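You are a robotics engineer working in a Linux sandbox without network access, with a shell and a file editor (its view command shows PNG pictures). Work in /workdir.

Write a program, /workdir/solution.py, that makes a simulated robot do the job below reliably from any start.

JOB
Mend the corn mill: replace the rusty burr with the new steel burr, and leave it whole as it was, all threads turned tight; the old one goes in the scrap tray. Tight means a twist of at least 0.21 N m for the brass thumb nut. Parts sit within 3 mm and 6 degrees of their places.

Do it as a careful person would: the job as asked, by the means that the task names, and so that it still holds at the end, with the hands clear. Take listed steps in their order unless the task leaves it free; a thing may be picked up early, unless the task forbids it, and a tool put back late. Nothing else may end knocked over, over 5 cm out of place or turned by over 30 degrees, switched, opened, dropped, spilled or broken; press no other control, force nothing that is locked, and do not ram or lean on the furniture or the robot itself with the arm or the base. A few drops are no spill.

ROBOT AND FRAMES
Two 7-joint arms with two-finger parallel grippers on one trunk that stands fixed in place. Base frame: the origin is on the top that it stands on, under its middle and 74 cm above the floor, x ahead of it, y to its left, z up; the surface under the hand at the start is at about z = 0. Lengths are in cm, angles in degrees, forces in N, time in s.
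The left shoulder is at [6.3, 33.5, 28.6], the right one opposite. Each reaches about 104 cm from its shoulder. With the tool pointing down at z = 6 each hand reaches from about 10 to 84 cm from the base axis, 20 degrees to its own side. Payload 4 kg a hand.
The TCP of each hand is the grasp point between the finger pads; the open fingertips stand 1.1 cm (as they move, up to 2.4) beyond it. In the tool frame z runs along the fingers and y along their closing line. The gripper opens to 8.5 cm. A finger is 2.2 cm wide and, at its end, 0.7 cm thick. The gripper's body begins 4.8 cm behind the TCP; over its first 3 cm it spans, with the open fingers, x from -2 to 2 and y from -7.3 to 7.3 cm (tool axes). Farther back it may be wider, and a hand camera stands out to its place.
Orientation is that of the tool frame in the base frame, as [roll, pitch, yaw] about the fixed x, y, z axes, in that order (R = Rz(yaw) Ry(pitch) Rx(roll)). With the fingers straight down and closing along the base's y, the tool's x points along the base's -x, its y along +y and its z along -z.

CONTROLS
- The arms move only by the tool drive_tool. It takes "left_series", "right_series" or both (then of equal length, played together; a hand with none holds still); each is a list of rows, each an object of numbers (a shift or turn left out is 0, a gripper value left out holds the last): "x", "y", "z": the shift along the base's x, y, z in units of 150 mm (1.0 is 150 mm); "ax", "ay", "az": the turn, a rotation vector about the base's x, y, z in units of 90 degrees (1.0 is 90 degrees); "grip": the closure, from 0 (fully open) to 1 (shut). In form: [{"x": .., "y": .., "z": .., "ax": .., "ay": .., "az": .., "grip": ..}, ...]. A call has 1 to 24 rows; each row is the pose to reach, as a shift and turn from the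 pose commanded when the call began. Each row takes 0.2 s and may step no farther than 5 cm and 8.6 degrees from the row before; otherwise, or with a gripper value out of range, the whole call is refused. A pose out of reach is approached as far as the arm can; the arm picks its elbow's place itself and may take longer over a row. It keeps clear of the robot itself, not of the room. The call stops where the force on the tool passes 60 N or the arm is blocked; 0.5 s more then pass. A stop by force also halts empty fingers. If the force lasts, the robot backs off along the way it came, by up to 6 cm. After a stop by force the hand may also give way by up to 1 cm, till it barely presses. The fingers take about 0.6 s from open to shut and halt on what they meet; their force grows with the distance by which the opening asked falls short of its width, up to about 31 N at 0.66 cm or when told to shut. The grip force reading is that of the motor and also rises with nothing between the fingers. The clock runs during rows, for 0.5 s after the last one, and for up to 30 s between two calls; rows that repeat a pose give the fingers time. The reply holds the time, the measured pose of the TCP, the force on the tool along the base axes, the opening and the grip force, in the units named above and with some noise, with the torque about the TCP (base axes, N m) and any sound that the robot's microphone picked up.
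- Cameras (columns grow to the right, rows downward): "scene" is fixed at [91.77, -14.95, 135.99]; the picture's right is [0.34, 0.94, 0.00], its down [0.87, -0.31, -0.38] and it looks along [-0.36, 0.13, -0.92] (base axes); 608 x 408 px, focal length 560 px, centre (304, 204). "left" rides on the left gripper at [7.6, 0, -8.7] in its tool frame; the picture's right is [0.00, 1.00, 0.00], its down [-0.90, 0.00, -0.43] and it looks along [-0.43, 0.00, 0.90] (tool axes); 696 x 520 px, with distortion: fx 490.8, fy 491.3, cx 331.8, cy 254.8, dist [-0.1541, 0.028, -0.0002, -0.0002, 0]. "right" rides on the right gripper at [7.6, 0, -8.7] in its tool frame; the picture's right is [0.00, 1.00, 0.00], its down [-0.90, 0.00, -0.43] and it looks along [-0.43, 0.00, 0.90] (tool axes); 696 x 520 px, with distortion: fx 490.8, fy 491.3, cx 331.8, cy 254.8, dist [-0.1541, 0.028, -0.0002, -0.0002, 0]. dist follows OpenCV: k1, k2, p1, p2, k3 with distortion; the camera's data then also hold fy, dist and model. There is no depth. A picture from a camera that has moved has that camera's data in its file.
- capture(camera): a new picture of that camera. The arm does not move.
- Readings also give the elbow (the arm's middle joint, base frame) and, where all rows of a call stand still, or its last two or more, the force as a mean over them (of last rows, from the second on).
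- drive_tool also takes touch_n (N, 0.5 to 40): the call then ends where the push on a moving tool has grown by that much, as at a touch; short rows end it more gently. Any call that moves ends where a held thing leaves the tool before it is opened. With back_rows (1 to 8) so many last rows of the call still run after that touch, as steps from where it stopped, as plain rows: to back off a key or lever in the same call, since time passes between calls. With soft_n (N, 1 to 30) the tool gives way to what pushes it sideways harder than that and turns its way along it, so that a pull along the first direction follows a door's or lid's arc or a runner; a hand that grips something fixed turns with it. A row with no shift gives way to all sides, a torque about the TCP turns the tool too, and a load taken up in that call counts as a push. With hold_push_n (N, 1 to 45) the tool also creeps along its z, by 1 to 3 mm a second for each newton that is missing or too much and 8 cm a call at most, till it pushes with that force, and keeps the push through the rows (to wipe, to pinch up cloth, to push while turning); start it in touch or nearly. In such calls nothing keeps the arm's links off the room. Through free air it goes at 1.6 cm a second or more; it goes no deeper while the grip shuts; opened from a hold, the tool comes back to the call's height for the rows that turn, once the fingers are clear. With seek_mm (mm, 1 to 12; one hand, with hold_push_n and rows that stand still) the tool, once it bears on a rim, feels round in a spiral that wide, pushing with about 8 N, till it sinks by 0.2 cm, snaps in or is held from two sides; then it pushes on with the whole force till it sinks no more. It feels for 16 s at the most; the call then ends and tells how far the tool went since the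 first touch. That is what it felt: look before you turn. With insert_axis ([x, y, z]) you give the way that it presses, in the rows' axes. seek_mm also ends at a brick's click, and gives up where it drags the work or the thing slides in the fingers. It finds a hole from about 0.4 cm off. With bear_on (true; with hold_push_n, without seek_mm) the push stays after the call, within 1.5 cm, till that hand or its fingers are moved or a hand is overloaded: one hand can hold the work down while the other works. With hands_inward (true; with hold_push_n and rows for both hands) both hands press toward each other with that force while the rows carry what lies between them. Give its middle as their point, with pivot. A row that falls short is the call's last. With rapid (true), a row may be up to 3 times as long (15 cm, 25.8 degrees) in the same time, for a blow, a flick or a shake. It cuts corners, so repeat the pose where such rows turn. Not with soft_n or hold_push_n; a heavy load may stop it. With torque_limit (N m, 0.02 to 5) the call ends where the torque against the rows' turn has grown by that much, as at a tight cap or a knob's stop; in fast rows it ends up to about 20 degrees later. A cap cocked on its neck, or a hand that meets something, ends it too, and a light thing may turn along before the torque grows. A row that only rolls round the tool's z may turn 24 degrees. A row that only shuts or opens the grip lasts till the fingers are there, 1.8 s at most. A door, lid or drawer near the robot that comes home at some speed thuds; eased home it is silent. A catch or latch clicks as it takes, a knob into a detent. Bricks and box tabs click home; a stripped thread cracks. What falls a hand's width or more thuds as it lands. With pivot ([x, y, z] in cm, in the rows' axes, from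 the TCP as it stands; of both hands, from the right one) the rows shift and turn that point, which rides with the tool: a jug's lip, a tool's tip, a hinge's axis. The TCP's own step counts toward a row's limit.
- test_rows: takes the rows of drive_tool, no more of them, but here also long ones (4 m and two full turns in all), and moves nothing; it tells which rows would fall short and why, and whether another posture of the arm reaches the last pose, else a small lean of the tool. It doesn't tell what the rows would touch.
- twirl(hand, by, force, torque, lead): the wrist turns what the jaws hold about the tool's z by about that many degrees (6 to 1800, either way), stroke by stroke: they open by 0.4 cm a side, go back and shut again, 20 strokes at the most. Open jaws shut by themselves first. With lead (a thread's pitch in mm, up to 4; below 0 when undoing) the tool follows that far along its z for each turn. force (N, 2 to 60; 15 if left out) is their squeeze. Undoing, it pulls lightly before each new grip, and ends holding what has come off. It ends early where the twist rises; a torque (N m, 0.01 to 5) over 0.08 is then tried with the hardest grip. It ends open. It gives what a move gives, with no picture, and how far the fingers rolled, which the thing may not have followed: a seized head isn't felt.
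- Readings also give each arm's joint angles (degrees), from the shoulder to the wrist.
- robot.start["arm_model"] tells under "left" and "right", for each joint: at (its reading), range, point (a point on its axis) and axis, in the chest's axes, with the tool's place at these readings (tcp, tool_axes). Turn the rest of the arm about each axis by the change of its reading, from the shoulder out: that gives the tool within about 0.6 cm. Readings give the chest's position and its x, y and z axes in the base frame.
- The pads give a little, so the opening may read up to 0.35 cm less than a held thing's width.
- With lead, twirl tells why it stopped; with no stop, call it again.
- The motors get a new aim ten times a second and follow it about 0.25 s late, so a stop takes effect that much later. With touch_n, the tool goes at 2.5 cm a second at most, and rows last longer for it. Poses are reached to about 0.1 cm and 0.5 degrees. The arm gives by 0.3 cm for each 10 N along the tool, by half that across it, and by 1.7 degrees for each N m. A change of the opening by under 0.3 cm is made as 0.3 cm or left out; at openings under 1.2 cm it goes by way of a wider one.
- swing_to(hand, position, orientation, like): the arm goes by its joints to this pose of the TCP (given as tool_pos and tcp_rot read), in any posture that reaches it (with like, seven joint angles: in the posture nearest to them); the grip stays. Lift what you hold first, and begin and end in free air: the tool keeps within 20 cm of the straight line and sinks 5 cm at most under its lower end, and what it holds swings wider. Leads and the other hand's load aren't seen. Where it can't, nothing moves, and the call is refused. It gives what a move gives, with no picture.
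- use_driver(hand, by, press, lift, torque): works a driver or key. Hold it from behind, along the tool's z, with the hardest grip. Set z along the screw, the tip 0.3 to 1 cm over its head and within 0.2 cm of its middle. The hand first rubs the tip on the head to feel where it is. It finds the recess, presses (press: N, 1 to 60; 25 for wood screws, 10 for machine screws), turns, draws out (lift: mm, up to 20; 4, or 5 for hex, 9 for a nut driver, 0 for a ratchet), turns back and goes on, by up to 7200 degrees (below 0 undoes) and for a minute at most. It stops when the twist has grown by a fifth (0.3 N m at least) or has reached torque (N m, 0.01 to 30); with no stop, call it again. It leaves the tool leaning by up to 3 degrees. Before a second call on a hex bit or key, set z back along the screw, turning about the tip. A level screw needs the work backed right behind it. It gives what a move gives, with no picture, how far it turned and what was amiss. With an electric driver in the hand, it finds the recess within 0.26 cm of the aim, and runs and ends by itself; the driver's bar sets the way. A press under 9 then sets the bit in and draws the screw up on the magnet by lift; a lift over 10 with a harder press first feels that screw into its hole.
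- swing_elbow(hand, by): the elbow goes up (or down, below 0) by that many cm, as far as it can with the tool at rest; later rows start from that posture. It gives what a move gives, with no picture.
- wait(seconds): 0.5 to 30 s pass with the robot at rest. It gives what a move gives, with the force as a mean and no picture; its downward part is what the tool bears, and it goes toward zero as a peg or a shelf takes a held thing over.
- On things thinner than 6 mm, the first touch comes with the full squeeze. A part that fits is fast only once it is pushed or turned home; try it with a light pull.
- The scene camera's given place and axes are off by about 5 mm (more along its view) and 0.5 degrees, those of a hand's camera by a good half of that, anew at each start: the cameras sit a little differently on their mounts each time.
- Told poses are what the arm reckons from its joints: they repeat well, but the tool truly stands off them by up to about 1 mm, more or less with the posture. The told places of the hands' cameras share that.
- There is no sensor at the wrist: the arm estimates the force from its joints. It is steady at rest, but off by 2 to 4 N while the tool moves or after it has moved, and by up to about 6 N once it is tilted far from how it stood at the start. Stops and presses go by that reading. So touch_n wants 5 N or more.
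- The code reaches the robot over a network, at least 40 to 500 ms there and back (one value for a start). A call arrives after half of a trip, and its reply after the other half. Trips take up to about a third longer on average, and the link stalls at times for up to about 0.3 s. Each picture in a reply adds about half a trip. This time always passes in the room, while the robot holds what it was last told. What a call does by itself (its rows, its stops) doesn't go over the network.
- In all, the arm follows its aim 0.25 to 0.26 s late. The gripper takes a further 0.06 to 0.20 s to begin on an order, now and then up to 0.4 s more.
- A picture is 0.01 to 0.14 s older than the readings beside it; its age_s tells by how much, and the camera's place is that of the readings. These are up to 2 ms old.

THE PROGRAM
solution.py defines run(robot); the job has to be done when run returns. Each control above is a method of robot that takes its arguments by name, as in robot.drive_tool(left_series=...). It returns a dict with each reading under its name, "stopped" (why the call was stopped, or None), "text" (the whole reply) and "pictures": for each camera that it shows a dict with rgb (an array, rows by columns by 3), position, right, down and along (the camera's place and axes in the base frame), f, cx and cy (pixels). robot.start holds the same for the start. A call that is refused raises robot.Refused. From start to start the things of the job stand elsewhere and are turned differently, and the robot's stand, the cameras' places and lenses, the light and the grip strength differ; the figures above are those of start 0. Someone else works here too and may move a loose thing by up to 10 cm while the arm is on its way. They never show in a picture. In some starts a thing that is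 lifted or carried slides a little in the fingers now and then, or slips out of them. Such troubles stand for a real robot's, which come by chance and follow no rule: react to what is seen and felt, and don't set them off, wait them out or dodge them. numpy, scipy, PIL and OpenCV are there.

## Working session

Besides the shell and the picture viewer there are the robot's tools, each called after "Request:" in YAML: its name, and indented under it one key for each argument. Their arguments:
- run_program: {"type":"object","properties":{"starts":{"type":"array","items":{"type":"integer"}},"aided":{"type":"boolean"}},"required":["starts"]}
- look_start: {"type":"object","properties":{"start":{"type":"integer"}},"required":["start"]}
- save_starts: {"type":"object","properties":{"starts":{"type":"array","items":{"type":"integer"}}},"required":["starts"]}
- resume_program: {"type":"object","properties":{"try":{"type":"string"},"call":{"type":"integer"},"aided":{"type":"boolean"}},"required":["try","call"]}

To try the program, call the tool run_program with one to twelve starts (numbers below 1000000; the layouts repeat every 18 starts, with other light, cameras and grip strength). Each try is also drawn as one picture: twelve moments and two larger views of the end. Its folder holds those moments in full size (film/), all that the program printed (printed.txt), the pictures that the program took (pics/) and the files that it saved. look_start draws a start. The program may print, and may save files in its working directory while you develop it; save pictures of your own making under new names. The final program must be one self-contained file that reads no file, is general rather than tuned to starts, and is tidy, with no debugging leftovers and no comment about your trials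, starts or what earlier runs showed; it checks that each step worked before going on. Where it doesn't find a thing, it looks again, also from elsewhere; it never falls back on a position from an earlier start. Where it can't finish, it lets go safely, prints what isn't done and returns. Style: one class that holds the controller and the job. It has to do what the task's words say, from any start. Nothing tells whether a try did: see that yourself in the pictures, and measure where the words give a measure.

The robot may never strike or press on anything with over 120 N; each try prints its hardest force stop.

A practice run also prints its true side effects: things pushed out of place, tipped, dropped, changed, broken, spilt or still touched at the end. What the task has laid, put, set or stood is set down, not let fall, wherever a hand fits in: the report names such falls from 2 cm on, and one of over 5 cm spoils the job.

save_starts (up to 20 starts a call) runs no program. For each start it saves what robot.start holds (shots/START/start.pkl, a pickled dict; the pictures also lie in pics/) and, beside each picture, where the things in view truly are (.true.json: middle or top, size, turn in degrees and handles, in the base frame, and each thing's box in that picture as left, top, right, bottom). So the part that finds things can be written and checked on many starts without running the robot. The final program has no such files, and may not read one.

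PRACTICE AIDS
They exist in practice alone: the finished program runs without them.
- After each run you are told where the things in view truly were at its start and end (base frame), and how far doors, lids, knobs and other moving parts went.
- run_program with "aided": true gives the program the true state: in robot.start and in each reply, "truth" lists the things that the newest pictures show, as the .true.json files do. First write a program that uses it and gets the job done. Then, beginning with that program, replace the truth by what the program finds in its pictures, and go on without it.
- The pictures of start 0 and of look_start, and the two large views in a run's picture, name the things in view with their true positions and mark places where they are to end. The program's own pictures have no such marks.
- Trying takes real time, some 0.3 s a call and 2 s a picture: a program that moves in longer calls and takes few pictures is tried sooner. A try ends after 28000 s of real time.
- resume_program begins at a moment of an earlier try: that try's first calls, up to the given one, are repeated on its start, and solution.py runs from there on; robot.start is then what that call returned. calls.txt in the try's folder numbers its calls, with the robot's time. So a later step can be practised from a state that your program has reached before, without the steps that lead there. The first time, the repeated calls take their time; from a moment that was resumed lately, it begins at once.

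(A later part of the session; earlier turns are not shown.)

```bash
cd /workdir; for s in 36 37 38 39 40 41 42 43 44 45 46 47; do echo "== $s"; grep -E "DROP|TRUE| AT " runs/012_start$s/trace.txt | cut -c1-260; done; cat dev/wrap.py; cat dev/pics.py; cat dev/log.py
```

```text
== 36
   DROP nut row 0 42.52 -2.89 21.52 190.62 0.00 0.00
   TRUE nut [{'name': 'brass thumb nut', 'centre': [42.4, -2.8, 17.3], 'size': [3.1, 3.1, 1.8], 'yaw': -66.0, 'tilt': 0, 'foot_top_z': [16.4, 18.2]}] mill 42.52 -2.89 0.00 45
   AT nut -0.02 0.15 17.30
   NOT DROPPED crank
== 37
   DROP nut row 1 44.02 -27.33 23.52 151.87 0.00 -0.02
   TRUE nut [{'name': 'brass thumb nut', 'centre': [48.5, -19.7, 1.1], 'size': [3.1, 3.1, 1.8], 'yaw': -54.0, 'tilt': 10, 'foot_top_z': [-0.2, 2.3]}] mill 43.03 -27.04 -0.00 0
   AT nut 5.47 7.34 1.10
   DROP crank row 0 45.83 -27.04 21.68 180.03 0.00 0.00
   TRUE crank [{'name': 'mill crank', 'centre': [58.2, -16.3, 1.7], 'size': [12.6, 2.8, 5.4], 'yaw': -131.0, 'tilt': 78, 'foot_top_z': [-0.6, 3.9]}] mill 43.03 -27.04 -0.00 0
   AT crank 15.17 10.74 1.70
   DROP hopper row 2 40.84 -19.58 26.61 -53.77 0.13 -0.09
   TRUE hopper [{'name': 'mill hopper', 'centre': [38.9, -15.8, 3.8], 'size': [12.4, 12.4, 7.6], 'yaw': -22.0, 'tilt': 0, 'foot_top_z': [0.0, 7.7]}] mill 43.03 -27.04 -0.00 0
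   AT hopper -4.13 11.24 3.80
   DROP rusty burr row 2 50.74 -26.34 21.77 90.19 33.00 -0.03
   TRUE rusty burr [{'name': 'rusty burr', 'centre': [57.2, -27.3, 1.1], 'size': [5.5, 5.6, 2.2], 'yaw': 104.0, 'tilt': 180, 'foot_top_z': [0.0, 2.2]}] mill 43.03 -27.04 -0.00 0
   AT rusty burr 14.17 -0.26 1.10
   DROP steel burr row 4 48.28 -34.34 21.98 100.72 33.00 -0.03
   TRUE steel burr [{'name': 'steel burr', 'centre': [51.0, -37.5, 1.1], 'size': [5.5, 5.6, 2.2], 'yaw': 46.0, 'tilt': 0, 'foot_top_z': [0.0, 2.2]}] mill 43.03 -27.04 -0.00 0
   AT steel burr 7.97 -10.46 1.10
== 38
   DROP nut row 2 43.59 5.39 21.57 185.19 -0.08 -0.12
   TRUE nut [{'name': 'brass thumb nut', 'centre': [38.7, 6.9, 0.9], 'size': [3.1, 3.1, 1.8], 'yaw': 47.0, 'tilt': 0, 'foot_top_z': [0.0, 1.8]}] mill 49.50 4.21 -0.00 45
   AT nut -5.75 9.53 0.90
   DROP crank row 0 51.44 6.23 21.55 -133.93 0.00 0.00
   TRUE crank [{'name': 'mill crank', 'centre': [53.1, 8.1, 17.6], 'size': [12.6, 2.8, 5.4], 'yaw': 46.0, 'tilt': 13, 'foot_top_z': [13.5, 21.6]}] mill 49.50 4.21 -0.00 45
   AT crank 5.29 0.21 17.60
   DROP hopper row 1 46.00 2.36 26.53 35.19 0.06 0.00
   TRUE hopper [{'name': 'mill hopper', 'centre': [40.9, -2.6, 4.3], 'size': [12.4, 12.4, 7.6], 'yaw': 40.0, 'tilt': 9, 'foot_top_z': [-0.4, 9.1]}] mill 49.50 4.21 -0.00 45
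   AT hopper -10.90 1.25 4.30
   DROP rusty burr row 1 52.22 6.65 21.79 17.50 33.00 0.00
   TRUE rusty burr [{'name': 'rusty burr', 'centre': [733.6, 362.7, -71.2], 'size': [5.5, 5.6, 2.2], 'yaw': 30.0, 'tilt': 90, 'foot_top_z': [-75.1, -67.3]}] mill 49.50 4.21 -0.00 45
   AT rusty burr 737.60 -229.03 -71.20
   DROP steel burr row 2 40.71 13.36 15.67 92.93 0.00 0.00
   TRUE steel burr [{'name': 'steel burr', 'centre': [41.1, 13.4, 1.1], 'size': [5.5, 5.6, 2.2], 'yaw': -78.0, 'tilt': 0, 'foot_top_z': [0.0, 2.2]}] mill 49.50 4.21 -0.00 45
   AT steel burr 0.53 12.44 1.10
== 39
   DROP nut row 3 39.22 -3.52 21.54 167.42 -0.04 0.00
   TRUE nut [{'name': 'brass thumb nut', 'centre': [39.9, -3.7, 10.6], 'size': [3.1, 3.1, 1.8], 'yaw': -82.0, 'tilt': 5, 'foot_top_z': [9.5, 11.7]}] mill 42.44 -2.88 -0.00 45
   AT nut -2.38 1.22 10.60
   DROP crank row 3 44.75 0.66 21.35 -101.91 -0.30 -0.00
   TRUE crank [{'name': 'mill crank', 'centre': [49.8, 27.3, 1.7], 'size': [12.6, 2.8, 5.4], 'yaw': -60.0, 'tilt': 78, 'foot_top_z': [-0.6, 3.9]}] mill 42.44 -2.88 -0.00 45
   AT crank 26.53 16.16 1.70
   DROP hopper row 2 38.47 -9.44 26.56 -7.49 0.04 0.04
   TRUE hopper [{'name': 'mill hopper', 'centre': [28.0, -30.3, 1.7], 'size': [12.4, 12.4, 7.6], 'yaw': -120.0, 'tilt': 180, 'foot_top_z': [-2.2, 5.5]}] mill 42.44 -2.88 -0.00 45
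   AT hopper -29.59 -9.20 1.70
   DROP rusty burr row 0 42.16 -2.60 21.69 -45.05 33.00 0.00
   TRUE rusty burr [{'name': 'rusty burr', 'centre': [42.4, -2.8, 7.3], 'size': [5.5, 5.6, 2.2], 'yaw': 46.0, 'tilt': 0, 'foot_top_z': [6.2, 8.4]}] mill 42.44 -2.88 -0.00 45
   AT rusty burr 0.03 0.09 7.30
   DROP steel burr row 3 55.00 2.96 21.97 -22.32 33.00 0.00
   TRUE steel burr [{'name': 'steel burr', 'centre': [55.3, 1.3, 1.1], 'size': [5.5, 5.6, 2.2], 'yaw': -93.0, 'tilt': 0, 'foot_top_z': [0.0, 2.2]}] mill 42.44 -2.88 -0.00 45
   AT steel burr 12.05 -6.13 1.10
== 40
   DROP nut row 0 53.00 -27.01 23.59 157.74 0.00 0.00
   TRUE nut [{'name': 'brass thumb nut', 'centre': [53.0, -27.0, 17.3], 'size': [3.1, 3.1, 1.8], 'yaw': -121.0, 'tilt': 0, 'foot_top_z': [16.4, 18.2]}] mill 53.00 -27.01 -0.00 0
   AT nut 0.00 0.01 17.30
   NOT DROPPED crank
== 41
   DROP nut row 1 45.66 -25.79 23.54 152.51 -0.02 -0.05
   TRUE nut [] mill 42.99 -27.03 0.00 0
   AT nut 9.05 -2.99 0.00
   DROP crank row 2 45.47 -23.87 21.57 173.85 -1.25 0.14
   TRUE crank [] mill 42.99 -27.03 0.00 0
   AT crank -17.71 -17.56 0.00
   DROP hopper row 3 35.12 -17.99 26.51 -82.06 0.18 0.12
   TRUE hopper [] mill 42.99 -27.03 0.00 0
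   AT hopper -8.34 9.75 0.00
   DROP rusty burr row 3 55.28 -23.94 21.69 85.76 33.13 -0.00
   TRUE rusty burr [] mill 42.99 -27.03 0.00 0
   AT rusty burr 11.77 3.64 0.00
   NOT DROPPED steel burr
== 42
   DROP nut row 2 49.47 -21.98 21.54 151.90 -0.08 -0.12
   TRUE nut [{'name': 'brass thumb nut', 'centre': [57.7, 0.2, 1.5], 'size': [3.1, 3.1, 1.8], 'yaw': -115.0, 'tilt': 90, 'foot_top_z': [-0.4, 3.5]}] mill 52.98 -27.07 -0.00 0
   AT nut 4.76 27.26 1.50
   DROP crank row 0 55.78 -26.99 21.13 181.70 0.00 0.00
   TRUE crank [{'name': 'mill crank', 'centre': [58.2, -26.9, 17.0], 'size': [12.6, 2.8, 5.4], 'yaw': 3.0, 'tilt': 12, 'foot_top_z': [13.0, 21.0]}] mill 52.98 -27.07 -0.00 0
   AT crank 5.22 0.16 17.00
   DROP hopper row 3 54.85 -16.46 26.53 112.60 0.25 -0.06
   TRUE hopper [{'name': 'mill hopper', 'centre': [25.1, -9.5, 3.8], 'size': [12.4, 12.4, 7.6], 'yaw': 159.0, 'tilt': 180, 'foot_top_z': [0.0, 7.7]}] mill 52.98 -27.07 -0.00 0
   AT hopper -27.85 17.62 3.80
   DROP rusty burr row 2 60.43 -24.65 21.72 -42.15 33.05 -0.08
   TRUE rusty burr [{'name': 'rusty burr', 'centre': [66.0, -28.1, 1.1], 'size': [5.5, 5.6, 2.2], 'yaw': -88.0, 'tilt': 0, 'foot_top_z': [0.0, 2.2]}] mill 52.98 -27.07 -0.00 0
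   AT rusty burr 13.02 -1.05 1.10
   DROP steel burr row 3 67.11 -35.61 21.92 89.22 33.00 0.00
   TRUE steel burr [{'name': 'steel burr', 'centre': [66.7, -35.2, 1.1], 'size': [5.5, 5.6, 2.2], 'yaw': -121.0, 'tilt': 0, 'foot_top_z': [0.0, 2.2]}] mill 52.98 -27.07 -0.00 0
   AT steel burr 13.70 -8.15 1.10
== 43
   DROP nut row 3 53.50 -23.55 23.49 144.20 0.00 0.00
   TRUE nut [{'name': 'brass thumb nut', 'centre': [55.9, -13.4, 0.9], 'size': [3.1, 3.1, 1.8], 'yaw': -152.0, 'tilt': 0, 'foot_top_z': [0.0, 1.8]}] mill 43.00 -27.03 0.00 0
   AT nut 12.88 13.65 0.90
   DROP crank row 2 46.77 -24.11 21.41 173.36 -0.76 0.07
   TRUE crank [{'name': 'mill crank', 'centre': [66.5, -20.8, 1.2], 'size': [12.6, 2.8, 5.4], 'yaw': 96.0, 'tilt': 160, 'foot_top_z': [-3.6, 5.9]}] mill 43.00 -27.03 0.00 0
   AT crank 23.49 6.26 1.20
   DROP hopper row 2 39.94 -19.59 26.50 -52.93 0.09 -0.09
   TRUE hopper [{'name': 'mill hopper', 'centre': [6.0, -21.5, 3.8], 'size': [12.4, 12.4, 7.6], 'yaw': -1.0, 'tilt': 0, 'foot_top_z': [0.0, 7.7]}] mill 43.00 -27.03 0.00 0
   AT hopper -37.01 5.46 3.80
   DROP rusty burr row 1 42.74 -26.72 30.00 -50.12 33.00 0.00
   TRUE rusty burr [{'name': 'rusty burr', 'centre': [43.0, -27.0, 7.3], 'size': [5.5, 5.6, 2.2], 'yaw': -1.0, 'tilt': 0, 'foot_top_z': [6.2, 8.4]}] mill 43.00 -27.03 0.00 0
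   AT rusty burr 0.00 0.03 7.30
   DROP steel burr row 1 58.50 -28.74 13.97 56.38 33.00 0.00
   TRUE steel burr [{'name': 'steel burr', 'centre': [58.5, -28.8, 1.1], 'size': [5.5, 5.6, 2.2], 'yaw': -75.0, 'tilt': 0, 'foot_top_z': [0.0, 2.2]}] mill 43.00 -27.03 0.00 0
   AT steel burr 15.51 -1.75 1.10
== 44
   DROP nut row 0 52.90 -27.03 23.46 157.67 0.00 0.00
   TRUE nut [{'name': 'brass thumb nut', 'centre': [53.0, -27.0, 17.3], 'size': [3.1, 3.1, 1.8], 'yaw': -126.0, 'tilt': 0, 'foot_top_z': [16.4, 18.2]}] mill 52.90 -27.03 -0.00 0
   AT nut 0.10 0.03 17.30
   NOT DROPPED crank
== 45
   DROP nut row 1 43.60 -24.24 21.54 153.89 0.00 0.00
   TRUE nut [{'name': 'brass thumb nut', 'centre': [43.1, -24.9, 9.9], 'size': [3.1, 3.1, 1.8], 'yaw': -179.0, 'tilt': 90, 'foot_top_z': [8.0, 11.8]}] mill 42.95 -27.03 -0.00 0
   AT nut 0.15 2.13 9.90
   NOT DROPPED crank
== 46
   DROP nut row 2 20.23 -19.64 21.49 64.06 -0.06 0.09
   TRUE nut [{'name': 'brass thumb nut', 'centre': [18.2, -18.8, 10.0], 'size': [3.1, 3.1, 1.8], 'yaw': -136.0, 'tilt': 90, 'foot_top_z': [7.8, 12.1]}] mill 17.13 -17.07 -0.00 90
   AT nut -1.74 -1.06 10.00
   DROP crank row 2 20.86 -9.81 21.33 -89.28 -0.03 -0.14
   TRUE crank [{'name': 'mill crank', 'centre': [29.4, 16.9, 1.4], 'size': [12.6, 2.8, 5.4], 'yaw': -101.0, 'tilt': 90, 'foot_top_z': [0.0, 2.8]}] mill 17.13 -17.07 -0.00 90
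   AT crank 33.95 -12.32 1.40
   DROP hopper row 3 9.29 -16.66 26.68 -100.53 -0.08 0.04
   TRUE hopper [{'name': 'mill hopper', 'centre': [3.5, -22.0, 5.0], 'size': [12.4, 12.4, 7.6], 'yaw': 85.0, 'tilt': 67, 'foot_top_z': [-4.4, 14.3]}] mill 17.13 -17.07 -0.00 90
   AT hopper -4.91 13.64 5.00
   DROP rusty burr row 0 17.44 -16.81 21.75 -139.94 33.00 0.00
   TRUE rusty burr [{'name': 'rusty burr', 'centre': [17.0, -17.0, 7.3], 'size': [5.5, 5.6, 2.2], 'yaw': 93.0, 'tilt': 0, 'foot_top_z': [6.2, 8.4]}] mill 17.13 -17.07 -0.00 90
   AT rusty burr 0.07 0.13 7.30
   DROP steel burr row 1 25.75 -11.28 8.87 38.25 0.03 -0.06
   TRUE steel burr [{'name': 'steel burr', 'centre': [25.9, -11.9, 1.1], 'size': [5.5, 5.6, 2.2], 'yaw': -30.0, 'tilt': 0, 'foot_top_z': [0.0, 2.2]}] mill 17.13 -17.07 -0.00 90
   AT steel burr 5.15 -8.78 1.10
== 47
   DROP nut row 3 45.14 -27.98 23.51 136.68 0.03 0.03
   TRUE nut [{'name': 'brass thumb nut', 'centre': [279.8, -322.2, -72.4], 'size': [3.1, 3.1, 1.8], 'yaw': -131.0, 'tilt': 90, 'foot_top_z': [-74.3, -70.5]}] mill 42.99 -26.98 -0.00 0
   AT nut 237.70 -294.50 -72.40
   DROP crank row 0 45.79 -26.90 21.61 181.55 0.00 0.00
   TRUE crank [{'name': 'mill crank', 'centre': [48.2, -26.8, 17.5], 'size': [12.6, 2.8, 5.4], 'yaw': 2.0, 'tilt': 12, 'foot_top_z': [13.6, 21.5]}] mill 42.99 -26.98 -0.00 0
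   AT crank 5.21 0.20 17.50
   DROP hopper row 2 42.56 -19.54 26.54 -67.89 0.00 0.00
   TRUE hopper [{'name': 'mill hopper', 'centre': [47.1, -7.3, 4.9], 'size': [12.4, 12.4, 7.6], 'yaw': 171.0, 'tilt': 69, 'foot_top_z': [-3.6, 13.3]}] mill 42.99 -26.98 -0.00 0
   AT hopper 4.05 19.69 4.90
   DROP rusty burr row 2 50.63 -25.40 21.82 -50.06 33.06 0.06
   TRUE rusty burr [{'name': 'rusty burr', 'centre': [58.7, -25.3, 1.1], 'size': [5.5, 5.6, 2.2], 'yaw': 10.0, 'tilt': 0, 'foot_top_z': [0.0, 2.2]}] mill 42.99 -26.98 -0.00 0
   AT rusty burr 15.70 1.73 1.10
   DROP steel burr row 4 47.27 -34.96 21.91 116.39 32.96 0.04
   TRUE steel burr [] mill 42.99 -26.98 -0.00 0
   AT steel burr 6.37 18.55 0.00


# ======== development only: log of calls, pictures and fits ========
import pickle as _pk, time as _tm, sys as _sys
_N={'nut':'brass thumb nut','crank':'mill crank','hopper':'mill hopper','rusty burr':'rusty burr','steel burr':'steel burr','tray':'scrap','leaflet':'leaflet','mill':'mill hopper'}
def _true(truth,name):
    T={t['name']:t for t in truth or []}
    if _N[name] not in T: return None
    t=T[_N[name]]; yaw=t['yaw']
    if name=='tray': return placing(np.array(t['top'])*[1,1,0],yaw)
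    c=np.array(t['centre'],float)
    if name=='leaflet': return placing(c*[1,1,0]-9.65*unit(yaw+90),yaw)
    if name=='mill': return placing(c*[1,1,0],yaw)
    if name=='crank':
        s=np.radians(t['tilt']); c=c-(4.9*np.cos(s)+2.7*np.sin(s))*unit(yaw)-[0,0,2.7*np.cos(s)-4.9*np.sin(s)]
    else: c[2]-={'nut':0.9,'hopper':3.85}.get(name,1.1)
    a=placing(c,yaw); a.tilt=t['tilt']; return a
_TR=open('trace.txt','w'); _S=SimpleNamespace(job=None,truth=None)
def _say(*a): print(*a,file=_TR,flush=True)
def _stack():
    f=_sys._getframe(2); o=[]; name=''
    while f:
        if f.f_locals.get('self') is _S.job and f.f_code.co_name not in('call','attempt','works','run','<genexpr>','<listcomp>','look'):
            o.append(f.f_code.co_name); name=name or (f.f_locals.get('name') if f.f_code.co_name not in('use',) else '') or ''
        f=f.f_back
    return '.'.join(o[::-1])+(':'+name.replace(' ','_') if name else '')
def _r(v,n=2): return ' '.join(f'{x:.{n}f}' for x in v)
class _Log:
    def __init__(self, robot):
        self._r=robot; self.Refused,self.start,self._n,self._f=robot.Refused,robot.start,0,open('log.pkl','wb')
        self._rec('start',{},robot.start,'start')
    def _rec(self,name,k,rep,tag):
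        pics={c:dict(p,rgb=cv2.imencode('.png',np.ascontiguousarray(p['rgb']),[cv2.IMWRITE_PNG_COMPRESSION,1])[1].tobytes()) for c,p in rep.get('pictures',{}).items()}
        if pics: _S.truth=rep.get('truth')
        _pk.dump(dict(n=self._n,name=name,args=k,tag=tag,cpu=_tm.process_time(),wall=_tm.time(),rep=dict(rep,pictures=pics),mount=None if _S.job is None else _S.job.mount),self._f); self._f.flush()
    def __getattr__(self,name):
        def f(**k):
            tag=_stack()
            try: rep=getattr(self._r,name)(**k)
            except self.Refused as e:
                _say(self._n,tag,name,'REFUSED',e); raise
            if name!='test_rows': self._n+=1
            self._rec(name,k,rep,tag); h=_S.job.hand or 'right'
            if name=='test_rows':
                if 'every row' not in rep['text']: _say('    test',tag,rep['text'][:200])
            elif 't' in rep:
                e=rep[h+'_tcp_rot']; extra=[x for x in rep['text'][rep['text'].find('chest axes'):].split('\n')[1:] if not x.startswith('stopped')]
                _say(f"{self._n} t{rep['t']:.0f} {tag} {'' if name=='drive_tool' else name} [{_r(rep[h+'_tool_pos'])} | {e[2]:.0f} {-e[1]:.1f} {wrap(e[0]-180):.1f}] F{_r(rep[h+'_force'],0)} Mz{rep[h+'_moment'][2]} w{rep[h+'_gripper_width']} J{_r(rep[h+'_joint angles'],0)} e{rep[h+'_elbow'][2]:.0f} {(rep['stopped'] or '')[:110]} {extra or ''}")
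            else: _say(self._n,'PIC',tag)
            return rep
        return f
_plausible=plausible
def plausible(fit):
    L=_sys._getframe(1).f_locals; name=L.get('name') if _sys._getframe(1).f_code.co_name=='sight' else _S.job.held or 'mill'
    if not getattr(fit,'said',0):
        fit.said=1; t=_true(_S.truth,name); per=SHAPES[name].period
        _say(f"      fit {name} [{_r(fit.p)}] yaw {fit.yaw:.1f} tilt {fit.tilt:.1f} e{fit.edges:.2f} c{fit.colours:.2f}"+('' if _plausible(fit) else ' NO')+(f" ERR {_r(fit.p-t.p)} yaw {wrap(fit.yaw-t.yaw,per) if per else 0:.1f} true tilt {t.tilt}" if t else '')+(' mount '+_r(fit.x[6:]) if fit.x[6:].any() else ''))
    return _plausible(fit)
_print=print
def print(*a,**k):
    if 'file' not in k: _print('!!!',*a,file=_TR,flush=True); _print(f"t{_S.job.reply['t']:.0f}",end=' ')
    _print(*a,**k)
_choose=MillMender.choose_spot
def _choose2(self,name):
    _choose(self,name); _say('   SPOT',name,_r(self.spots[name].p,0),round(self.spots[name].yaw))
MillMender.choose_spot=_choose2
def _after(job): pass
def run(robot):
    _S.job=J=MillMender(_Log(robot)); J.run(); _after(J); print(f'cpu {_tm.process_time():.0f}')
"""python pics.py cols scale run:n,n,n ..."""
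from vt import *
ims=[]
for a in sys.argv[3:]:
    run,ns=a.split(':'); L=readlog(run)
    for n in ns.split(','):
        e=[e for e in L if e['n']==int(n) and e['rep'].get('pictures')][0]; im=pic(e)['rgb'].copy()
        cv2.putText(im,f"{run} {n}",(5,20),0,0.6,(255,255,0),2); ims.append(im)
sheet(ims,int(sys.argv[1]),float(sys.argv[2]))
import pickle, cv2, numpy as np, glob
def readlog(run):
    f=open(f'/workdir/runs/{run}/log.pkl','rb'); out=[]
    while True:
        try: e=pickle.load(f)
        except Exception: break
        out.append(e)
    return out
def pic(e,cam=None):
    P=e['rep']['pictures']; p=P[cam] if cam else list(P.values())[0]
    return dict(p,rgb=cv2.imdecode(np.frombuffer(p['rgb'],np.uint8),1))
def tagged(run): return {e['tag']:e for e in readlog(run) if e['tag']}
```

```bash
cd /workdir; cat dev/vt.py; cat dev/t_re.py; cat dev/dry.py; ls dev
```

```text
import sys,pickle,json,time; sys.path.insert(0,'/workdir/dev'); sys.path.insert(0,'/workdir/src')
from a_vision import *
from log import *
N={'nut':'brass thumb nut','crank':'mill crank','hopper':'mill hopper','rusty burr':'rusty burr','steel burr':'steel burr','tray':'scrap','leaflet':'leaflet','mill':'mill hopper'}
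def true(truth,name):
    T={t['name']:t for t in truth}
    if N[name] not in T: return None
    t=T[N[name]]; yaw=t['yaw']
    if name=='tray': return placing(np.array(t['top'])*[1,1,0],yaw)
    c=np.array(t['centre'],float)
    if name=='leaflet': return placing(c*[1,1,0]-9.65*unit(yaw+90),yaw)
    if name=='mill': return placing(c*[1,1,0],yaw)
    if name=='crank':
        s=np.radians(t['tilt']); c=c-(4.9*np.cos(s)+2.7*np.sin(s))*unit(yaw)-[0,0,2.7*np.cos(s)-4.9*np.sin(s)]
    else: c[2]-={'nut':0.9,'hopper':3.85}.get(name,1.1)
    if abs(c[2])<0.12: c[2]=0
    a=placing(c,yaw); a.tilt=t['tilt']; return a
def views(run,mount=np.zeros(6),hand='right'):
    out={}; last=None
    for e in readlog(run):
        r=e['rep']
        if 't' in r: last=r
        if e['tag'] and r.get('pictures'): out[e['tag']]=(e,last)
    def get(t):
        e,l=out[t]; v=view_of(pic(e)); v.truth=e['rep'].get('truth')
        if 'scene' in e['rep']['pictures']: return v
        v.hand=SimpleNamespace(p=np.array(l[hand+'_tool_pos']),R=Rotation.from_euler('xyz',l[hand+'_tcp_rot'],degrees=True).as_matrix()); v.w=l[hand+'_gripper_width']
        v=remounted(v,mount); hide_fingers(v,v.hand,v.w); return v
    return out,get
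COL={WOOD:(200,160,110),PAPER:(255,255,255),STEEL:(120,160,255),IRON:(50,50,50),RUST:(200,90,0),RED:(255,0,0),BRASS:(255,255,0)}
def paint(v):
    o=np.zeros(v.image.shape,np.uint8); o[:]=(0,120,0)
    for k,c in COL.items(): o[(v.labels&k)>0]=c
    h=v.labels==HIDDEN; o[h]=np.clip(v.image[h]*1.5+[40,0,60],0,255); return o
def overlay(v,fits,im=None):
    im=v.image.astype(np.uint8) if im is None else im
    for name,f in fits:
        uv,_,seen=edges_in(v,SHAPES[name].edges,f.p,f.R)
        for a in uv[seen]: cv2.circle(im,tuple(map(int,a*8)),9,(0,255,0),-1,cv2.LINE_AA,3)
    return im
def sheet(ims,cols,sc=1,f='/workdir/view/a.png'):
    ims=[cv2.resize(i,None,fx=sc,fy=sc,interpolation=cv2.INTER_AREA if sc<1 else cv2.INTER_CUBIC) for i in ims]
    H=max(i.shape[0] for i in ims); W=max(i.shape[1] for i in ims); ims=[cv2.copyMakeBorder(i,0,H-i.shape[0],0,W-i.shape[1],0) for i in ims]
    while len(ims)%cols: ims.append(np.zeros_like(ims[0]))
    cv2.imwrite(f,np.vstack([np.hstack(ims[i:i+cols]) for i in range(0,len(ims),cols)])[:,:,::-1])
def err(f,t,name): return np.r_[f.p-t.p,wrap(f.yaw-t.yaw,SHAPES[name].period) if SHAPES[name].period else 0]
"""re-fit logged pictures with the current vision code: python t_re.py RUN name tagpart"""
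from vt import *
import glob,os
def logviews(run,want):
    last=None
    for e in readlog(run):
        r=e['rep']
        if 't' in r: last=r
        if r.get('pictures') and r.get('truth') and want(e['tag'] or '') and 'scene' not in r['pictures']:
            h=list(r['pictures'])[0]; v=remounted(view_of(pic(e)),e['mount']); v.truth=r['truth']
            v.hand=SimpleNamespace(p=np.array(last[h+'_tool_pos']),R=Rotation.from_euler('xyz',last[h+'_tcp_rot'],degrees=True).as_matrix()); v.w=last[h+'_gripper_width']
            hide_fingers(v,v.hand,v.w); v.tag=e['tag']; v.n=e['n']; yield v
if __name__=='__main__':
  S={}
  for run in sorted(glob.glob('/workdir/runs/'+sys.argv[1]+'_*')):
    run=os.path.basename(run)
    for v in logviews(run,lambda t:'burr' in t or ('crank' in t and 'gauge' not in t)):
        name=v.tag.split(':')[-1].replace('_',' '); t=true(v.truth,name)
        if t is None: continue
        if 'burr' in name:
            f=refine([v],SHAPES[name],t,[.2,.2,.2,0,0,3]); S.setdefault((name,t.p[2]>5),[]).append([f.edges,f.colours,0,0])
        elif t.p[2]>5:
          for droop in (5,14):
            f=search([v],SHAPES[name],placing(t.p+[0,0,0.3],t.yaw+2),[0.2,0.2,0.8,1,droop,20],t.yaw); e=err(f,t,name)
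            S.setdefault((name,droop,t.tilt>6),[]).append([f.edges,f.colours,e[2],e[3]])
  for k,x in S.items():
    x=np.array(x); print(k,len(x),*[np.percentile(x[:,i],[0,5,50,95,100]).round(2) for i in range(4)])
"""dry run with a fake robot and fake fits, to catch python errors and see the plans"""
import sys,pickle,json,numpy as np,time,os
from scipy.spatial.transform import Rotation
s=int(sys.argv[1]); os.makedirs(f'/tmp/dry{s}',exist_ok=True); os.chdir(f'/tmp/dry{s}'); G={}; exec(compile(open('/workdir/solution.py').read(),'solution.py','exec'),G)
globals().update({k:v for k,v in G.items() if k not in('print','run','__builtins__')})
st0=pickle.load(open(f'/workdir/shots/{s}/start.pkl','rb')); T=[]
for c in ['left','right','scene']: T+=json.load(open(f'/workdir/shots/{s}/pics/000_{c}.true.json'))['things']
W={n:_true(T,n) for n in _N}; M=W['mill']
if W['leaflet'] is None: W['leaflet']=placing([-12,M.p[1],0],90)
for n in('nut','crank','hopper','rusty burr'): W[n]=placing(M.p+PARTS[n].seat*UP,M.yaw)
W['steel burr'].p[2]=0
class R:
    class Refused(Exception): pass
    def __init__(self):
        self.start=st0; self.st={k:v for k,v in st0.items() if k not in('pictures','truth')}; self.st['pictures']={}; self.held=None; self.turned=0
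    def hand(self,h): return SimpleNamespace(p=np.array(self.st[h+'_tool_pos'],float),R=Rotation.from_euler('xyz',self.st[h+'_tcp_rot'],degrees=True).as_matrix())
    def drive_tool(self,**k):
        self.st['stopped']=None
        for h in('left','right'):
            rows=k.get(h+'_series')
            if not rows: continue
            assert len(rows)<=24; json.dumps(k)
            V=np.array([[r.get(a,0) for a in('x','y','z','ax','ay','az')] for r in [{}]+rows]); d=np.diff(V,axis=0)
            assert np.linalg.norm(d[:,:3],axis=1).max()*15<=5, 'step'
            a=np.linalg.norm(d[:,3:],axis=1).max()*90
            if a>8.6 and (np.abs(d[:,3:5]).max()>1e-4 or a>24): print('turn step',a)
            H=self.hand(h); self.st[h+'_tool_pos']=list(H.p+V[-1,:3]*15)
            self.st[h+'_tcp_rot']=list(Rotation.from_matrix(turn(V[-1,3:]*90)@H.R).as_euler('xyz',degrees=True)); H=self.hand(h)
            if self.held:
                Rr=H.R@self.hold.R; W[self.held]=SimpleNamespace(p=H.p+H.R@self.hold.p,R=Rr,yaw=bearing(Rr[:,0]))
                p=W[self.held].p
                if 'touch_n' in k and V[-1,2]<0:
                    fl=(16.3 if self.held=='nut' else PARTS[self.held].seat) if np.hypot(*(p-M.p)[:2])<1 else 0.4 if np.hypot(*(p-W['tray'].p)[:2])<3 else 0
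                    if p[2]<fl: self.st[h+'_tool_pos'][2]+=fl-p[2]; p[2]=fl; self.st['stopped']='touch'
            if 'grip' in rows[-1]:
                w=8.53*(1-rows[-1]['grip'])
                if w<0.1:
                    n=min(PARTS,key=lambda n:np.linalg.norm(W[n].p+PARTS[n].height*UP-(PARTS[n].back)*unit(bearing(H.R[:,0]))-H.p)); w=PARTS[n].width
                    self.held=n; self.hold=SimpleNamespace(p=(W[n].p-H.p)@H.R,R=H.R.T@W[n].R)
                else: self.held=None
                self.st[h+'_gripper_width']=w
            self.st[h+'_joint angles']=[0]*7
        self.st['t']+=0.2*len(rows or k['left_series'])+0.8
        return dict(self.st)
    def swing_to(self,hand,position,orientation,like=None):
        json.dumps([position,orientation,like]); self.st[hand+'_tool_pos']=position; self.st[hand+'_tcp_rot']=orientation; self.st['t']+=8; return dict(self.st)
    def swing_elbow(self,**k): return dict(self.st)
    def capture(self,camera):
        p=dict(st0['pictures'][camera])
        if camera!='scene': p=dict(st0['pictures']['scene'])
        return dict(stopped=None,text='',pictures={camera:p})
    def test_rows(self,**k):
        json.dumps(k); return dict(stopped=None,text='every row',pictures={})
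    def twirl(self,**k): json.dumps(k); W['nut'].p[2]=15.6; return dict(self.st,stopped='torque asked')
def fake(views,thing,guess,*a,**k):
    n=[n for n in SHAPES if SHAPES[n] is thing][0]; w=W[n]; yaw=guess.yaw+wrap(w.yaw-guess.yaw,thing.period) if thing.period else guess.yaw
    return SimpleNamespace(p=w.p.copy(),R=turn((yaw-w.yaw)*UP)@w.R,yaw=yaw,tilt=0,x=np.zeros(12),edges=1,colours=1)
G['search']=G['refine']=fake; G['hide_fingers']=lambda *a:None
G['labels_at']=lambda v,uv:(((uv-M.p)@unit(M.yaw+90)>-15)&(np.linalg.norm(uv-M.p,axis=-1)<36))*1; G['project']=lambda v,p:p
G['run'](R())
base.py
build.sh
cal.pkl
cal2.pkl
dims.pkl
dims.py
dims2.py
dry.py
e1.py
e2.py
e3.py
e4.py
e5.py
e6.py
e8.py
e9.py
fit0.py
log.py
mont.py
mot.py
pics.py
proxy.py
q1.py
q2.py
q3.py
q4.py
q5.py
q6.py
q7.py
q8.py
start1.pkl
t_hand.py
t_re.py
t_scene.py
tags.py
vis.py
vt.py
wrap.py
x_drop.py
x_torque.py
```

```bash
cd /workdir; for s in 37 39 41 42 43 45 46 47; do echo "== $s"; grep -E "DROP|PIC| AT " runs/012_start$s/trace.txt | awk '/DROP/{f=1} f' | cut -c1-70 | awk '{printf "%s | ", $0} END{print ""}' | sed 's/PIC //g' | cut -c1-1800; done
```

```text
== 37
   DROP nut row 1 44.02 -27.33 23.52 151.87 0.00 -0.02 | 54 look_down_on | 56 look_down_on | 57 look_at_scene |    AT nut 5.47 7.34 1.10 | 59  | 61  | 64  | 68 lay_aside.take.reach_for.confirm:crank | 70 lay_aside.take.reach_for.confirm:crank | 74 lay_aside.take.gauge:crank |    DROP crank row 0 45.83 -27.04 21.68 180.03 0.00 0.00 | 80 look_down_on | 82 look_down_on | 83 look_at_scene |    AT crank 15.17 10.74 1.70 | 85  | 87  | 89  | 91 lay_aside.take.reach_for.confirm:hopper | 93 lay_aside.take.reach_for.confirm:hopper | 97 lay_aside.take.gauge:hopper |    DROP hopper row 2 40.84 -19.58 26.61 -53.77 0.13 -0.09 | 103 look_down_on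 | 105 look_down_on | 106 look_at_scene |    AT hopper -4.13 11.24 3.80 | 108  | 110  | 112  | 115 scrap.take.reach_for.confirm:rusty_burr | 117 scrap.take.reach_for.confirm:rusty_burr | 121 scrap.take.gauge:rusty_burr |    DROP rusty burr row 2 50.74 -26.34 21.77 90.19 33.00 -0.03 | 127 look_down_on | 129 look_down_on | 130 look_at_scene |    AT rusty burr 14.17 -0.26 1.10 | 132  | 134  | 136  | 139 install.take.reach_for.confirm:steel_burr | 141 install.take.reach_for.confirm:steel_burr | 145 install.take.gauge:steel_burr |    DROP steel burr row 4 48.28 -34.34 21.98 100.72 33.00 -0.03 | 151 look_down_on | 153 look_down_on | 154 look_at_scene |    AT steel burr 7.97 -10.46 1.10 | 156  | 158  | 160  | 
== 39
   DROP nut row 3 39.22 -3.52 21.54 167.42 -0.04 0.00 | 54 look_down_on | 56 look_down_on | 57 look_at_scene |    AT nut -2.38 1.22 10.60 | 59  | 61  | 63  | 65 lay_aside.take.reach_for.confirm:crank | 67 lay_aside.take.reach_for.confirm:crank | 71 lay_aside.take.gauge:crank |    DROP crank row 3 44.75 0.66 21.35 -101.91 -0.30 -0.00 | 78 look_down_on | 80 look_down_on | 81 look_at_scene |    AT crank 26.53 16.16 1.70 | 83  | 85  | 88  | 90 lay_aside.take.reach_for.confirm:hopper | 92 lay_aside.take.reach_for.confirm:hopper | 96 lay_aside.take.gauge:hopper |    DROP hopper row 2 38.47 -9.44 26.56 -7.49 0.04 0.04 | 102 look_down_on | 104 look_down_on | 105 look_at_scene |    AT hopper -29.59 -9.20 1.70 | 107  | 109  | 111  | 113 scrap.take.reach_for.confirm:rusty_burr | 115 scrap.take.reach_for.confirm:rusty_burr | 119 scrap.take.gauge:rusty_burr |    DROP rusty burr row 0 42.16 -2.60 21.69 -45.05 33.00 0.00 | 125 look_down_on | 127 look_down_on | 128 look_at_scene |    AT rusty burr 0.03 0.09 7.30 | 130  | 132  | 134  | 136 install.take.reach_for.confirm:steel_burr |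 138 install.take.reach_for.confirm:steel_burr | 142 install.take.gauge:steel_burr |    DROP steel burr row 3 55.00 2.96 21.97 -22.32 33.00 0.00 | 148 look_down_on | 150 look_down_on | 151 look_at_scene |    AT steel burr 12.05 -6.13 1.10 | 153  | 155  | 157  | 
== 41
   DROP nut row 1 45.66 -25.79 23.54 152.51 -0.02 -0.05 | 54 look_down_on | 56 look_down_on | 57 look_at_scene |    AT nut 9.05 -2.99 0.00 | 59  | 61  | 64  | 69 lay_aside.take.reach_for.confirm:crank | 71 lay_aside.take.reach_for.confirm:crank | 75 lay_aside.take.gauge:crank |    DROP crank row 2 45.47 -23.87 21.57 173.85 -1.25 0.14 | 81 look_down_on | 83 look_down_on | 84 look_at_scene |    AT crank -17.71 -17.56 0.00 | 86  | 88  | 91  | 93 lay_aside.take.reach_for.confirm:hopper | 95 lay_aside.take.reach_for.confirm:hopper | 99 lay_aside.take.gauge:hopper |    DROP hopper row 3 35.12 -17.99 26.51 -82.06 0.18 0.12 | 106 look_down_on | 108 look_down_on | 109 look_at_scene |    AT hopper -8.34 9.75 0.00 | 113  | 116  | 119 scrap.take.reach_for.confirm:rusty_burr | 121 scrap.take.reach_for.confirm:rusty_burr | 125 scrap.take.gauge:rusty_burr |    DROP rusty burr row 3 55.28 -23.94 21.69 85.76 33.13 -0.00 | 131 look_down_on | 133 look_down_on | 134 look_at_scene |    AT rusty burr 11.77 3.64 0.00 | 136  | 138  | 140  | 143 install.take.reach_for.confirm:steel_burr | 145 install.take.reach_for.confirm:steel_burr |    NOT DROPPED steel burr | 
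== 42
   DROP nut row 2 49.47 -21.98 21.54 151.90 -0.08 -0.12 | 54 look_down_on | 56 look_down_on | 57 look_at_scene |    AT nut 4.76 27.26 1.50 | 59  | 61  | 64  | 67 lay_aside.take.reach_for.confirm:crank | 69 lay_aside.take.reach_for.confirm:crank | 73 lay_aside.take.gauge:crank |    DROP crank row 0 55.78 -26.99 21.13 181.70 0.00 0.00 | 79 look_down_on | 81 look_down_on | 82 look_at_scene |    AT crank 5.22 0.16 17.00 | 84  | 86  | 88  | 90 lay_aside.where.look_down_on:crank | 93 lay_aside.take.reach_for.confirm:crank | 95 lay_aside.take.reach_for.confirm:crank | 99 lay_aside.take.gauge:crank | 102 lay_aside.set_down.gauge:crank | 105 lay_aside.set_down.lower.gauge:crank | 108 lay_aside.set_down.let_go.confirm:crank | 110 lay_aside.take.reach_for.confirm:hopper | 112 lay_aside.take.reach_for.confirm:hopper | 116 lay_aside.take.gauge:hopper |    DROP hopper row 3 54.85 -16.46 26.53 112.60 0.25 -0.06 | 122 look_down_on | 124 look_down_on | 125 look_at_scene |    AT hopper -27.85 17.62 3.80 | 127  | 129  | 131  | 133 scrap.take.reach_for.confirm:rusty_burr | 135 scrap.take.reach_for.confirm:rusty_burr | 139 scrap.take.gauge:rusty_burr |    DROP rusty burr row 2 60.43 -24.65 21.72 -42.15 33.05 -0.08 | 145 look_down_on | 147 look_down_on | 148 look_at_scene |    AT rusty burr 13.02 -1.05 1.10 | 150  | 152  | 154  | 157 install.take.reach_for.confirm:steel_burr | 159 install.take.reach_for.confirm:steel_burr | 163 install.take.gauge:steel_burr |    DROP steel burr row 3 67.11 -35.61 21.92 89.22 33.00 0.00 | 170 look_down_on | 172 look_down_on | 173 look_at_scene |    AT steel burr 13.70 -8.15 1.10 | 175  | 177  | 179  | 
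== 43
   DROP nut row 3 53.50 -23.55 23.49 144.20 0.00 0.00 | 54 look_down_on | 56 look_down_on | 57 look_at_scene |    AT nut 12.88 13.65 0.90 | 59  | 61  | 63  | 66 lay_aside.take.reach_for.confirm:crank | 68 lay_aside.take.reach_for.confirm:crank | 72 lay_aside.take.gauge:crank |    DROP crank row 2 46.77 -24.11 21.41 173.36 -0.76 0.07 | 78 look_down_on | 80 look_down_on | 81 look_at_scene |    AT crank 23.49 6.26 1.20 | 83  | 85  | 87  | 89 lay_aside.take.reach_for.confirm:hopper | 91 lay_aside.take.reach_for.confirm:hopper | 95 lay_aside.take.gauge:hopper |    DROP hopper row 2 39.94 -19.59 26.50 -52.93 0.09 -0.09 | 101 look_down_on | 103 look_down_on | 104 look_at_scene |    AT hopper -37.01 5.46 3.80 | 109  | 113 scrap.take.reach_for.confirm:rusty_burr | 115 scrap.take.reach_for.confirm:rusty_burr | 119 scrap.take.gauge:rusty_burr |    DROP rusty burr row 1 42.74 -26.72 30.00 -50.12 33.00 0.00 | 124 look_down_on | 126 look_down_on | 127 look_at_scene |    AT rusty burr 0.00 0.03 7.30 | 129  | 131  | 133  | 135 install.take.reach_for.confirm:steel_burr | 137 install.take.reach_for.confirm:steel_burr | 141 install.take.gauge:steel_burr |    DROP steel burr row 1 58.50 -28.74 13.97 56.38 33.00 0.00 | 147 look_down_on | 149 look_down_on | 150 look_at_scene |    AT steel burr 15.51 -1.75 1.10 | 152  | 154  | 156  | 
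== 45
   DROP nut row 1 43.60 -24.24 21.54 153.89 0.00 0.00 | 54 look_down_on | 56 look_down_on | 57 look_at_scene |    AT nut 0.15 2.13 9.90 | 59  | 61  | 63  | 66 lay_aside.take.reach_for.confirm:crank |    NOT DROPPED crank | 
== 46
   DROP nut row 2 20.23 -19.64 21.49 64.06 -0.06 0.09 | 55 look_down_on | 57 look_down_on | 58 look_at_scene |    AT nut -1.74 -1.06 10.00 | 60  | 62  | 64  | 66 lay_aside.take.reach_for.confirm:crank | 68 lay_aside.take.reach_for.confirm:crank | 72 lay_aside.take.gauge:crank |    DROP crank row 2 20.86 -9.81 21.33 -89.28 -0.03 -0.14 | 78 look_down_on | 80 look_down_on | 81 look_at_scene |    AT crank 33.95 -12.32 1.40 | 83  | 85  | 87  | 89 lay_aside.take.reach_for.confirm:hopper | 91 lay_aside.take.reach_for.confirm:hopper | 95 lay_aside.take.gauge:hopper |    DROP hopper row 3 9.29 -16.66 26.68 -100.53 -0.08 0.04 | 101 look_down_on | 103 look_down_on | 104 look_at_scene |    AT hopper -4.91 13.64 5.00 | 106  | 108  | 110  | 113 scrap.take.reach_for.confirm:rusty_burr | 115 scrap.take.reach_for.confirm:rusty_burr | 119 scrap.take.gauge:rusty_burr |    DROP rusty burr row 0 17.44 -16.81 21.75 -139.94 33.00 0.00 | 126 look_down_on | 128 look_down_on | 129 look_at_scene |    AT rusty burr 0.07 0.13 7.30 | 131  | 133  | 135  | 138 install.lay_aside.take.reach_for.confirm:steel_burr | 140 install.lay_aside.take.reach_for.confirm:steel_burr | 144 install.lay_aside.take.gauge:steel_burr |    DROP steel burr row 1 25.75 -11.28 8.87 38.25 0.03 -0.06 | 150 look_down_on | 152 look_down_on | 153 look_at_scene |    AT steel burr 5.15 -8.78 1.10 | 155  | 157  | 159  | 
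== 47
   DROP nut row 3 45.14 -27.98 23.51 136.68 0.03 0.03 | 54 look_down_on | 56 look_down_on | 57 look_at_scene |    AT nut 237.70 -294.50 -72.40 | 60 lay_aside.take.reach_for.confirm:crank | 62 lay_aside.take.reach_for.confirm:crank | 66 lay_aside.take.gauge:crank |    DROP crank row 0 45.79 -26.90 21.61 181.55 0.00 0.00 | 72 look_down_on | 74 look_down_on | 75 look_at_scene |    AT crank 5.21 0.20 17.50 | 77  | 79  | 81  | 83 lay_aside.where.look_down_on:crank | 86 lay_aside.take.reach_for.confirm:crank | 88 lay_aside.take.reach_for.confirm:crank | 92 lay_aside.take.gauge:crank | 97 lay_aside.set_down.gauge:crank | 100 lay_aside.set_down.lower.gauge:crank | 103 lay_aside.set_down.let_go.confirm:crank | 105 lay_aside.take.reach_for.confirm:hopper | 107 lay_aside.take.reach_for.confirm:hopper | 111 lay_aside.take.gauge:hopper |    DROP hopper row 2 42.56 -19.54 26.54 -67.89 0.00 0.00 | 118 look_down_on | 120 look_down_on | 121 look_at_scene |    AT hopper 4.05 19.69 4.90 | 123  | 125  | 127  | 129 scrap.take.reach_for.confirm:rusty_burr | 131 scrap.take.reach_for.confirm:rusty_burr | 135 scrap.take.gauge:rusty_burr |    DROP rusty burr row 2 50.63 -25.40 21.82 -50.06 33.06 0.06 | 141 look_down_on | 143 look_down_on | 144 look_at_scene |    AT rusty burr 15.70 1.73 1.10 | 146  | 148  | 150  | 155 install.take.reach_for.confirm:steel_burr | 157 install.take.reach_for.confirm:steel_burr | 161 install.take.gauge:steel_burr |    DROP steel burr row 4 47.27 -34.96 21.91 116.39 32.96 0.04 | 167 look_down_on | 169 look_down_on | 170 look_at_scene |    AT steel burr 6.37 18.55 0.00 | 175  | 
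```

```bash
cd /workdir/dev; python pics.py 3 0.85 012_start37:85,87,89,132,134,136 012_start39:107,109,111 && cp ../view/a.png ../view/b1.png; python pics.py 3 0.85 012_start42:59,61,64,127,129,131 012_start43:83,85,87 && cp ../view/a.png ../view/b2.png;  python pics.py 3 0.85 012_start45:54,59,63 012_start46:60,83,85,106,108,110 && cp ../view/a.png ../view/b3.png; ls ../view
```

```text
a.png
b.png
b1.png
b2.png
b3.png
c.png
d.png
lefts.png
rights.png
scenes0.png
scenes1.png
```

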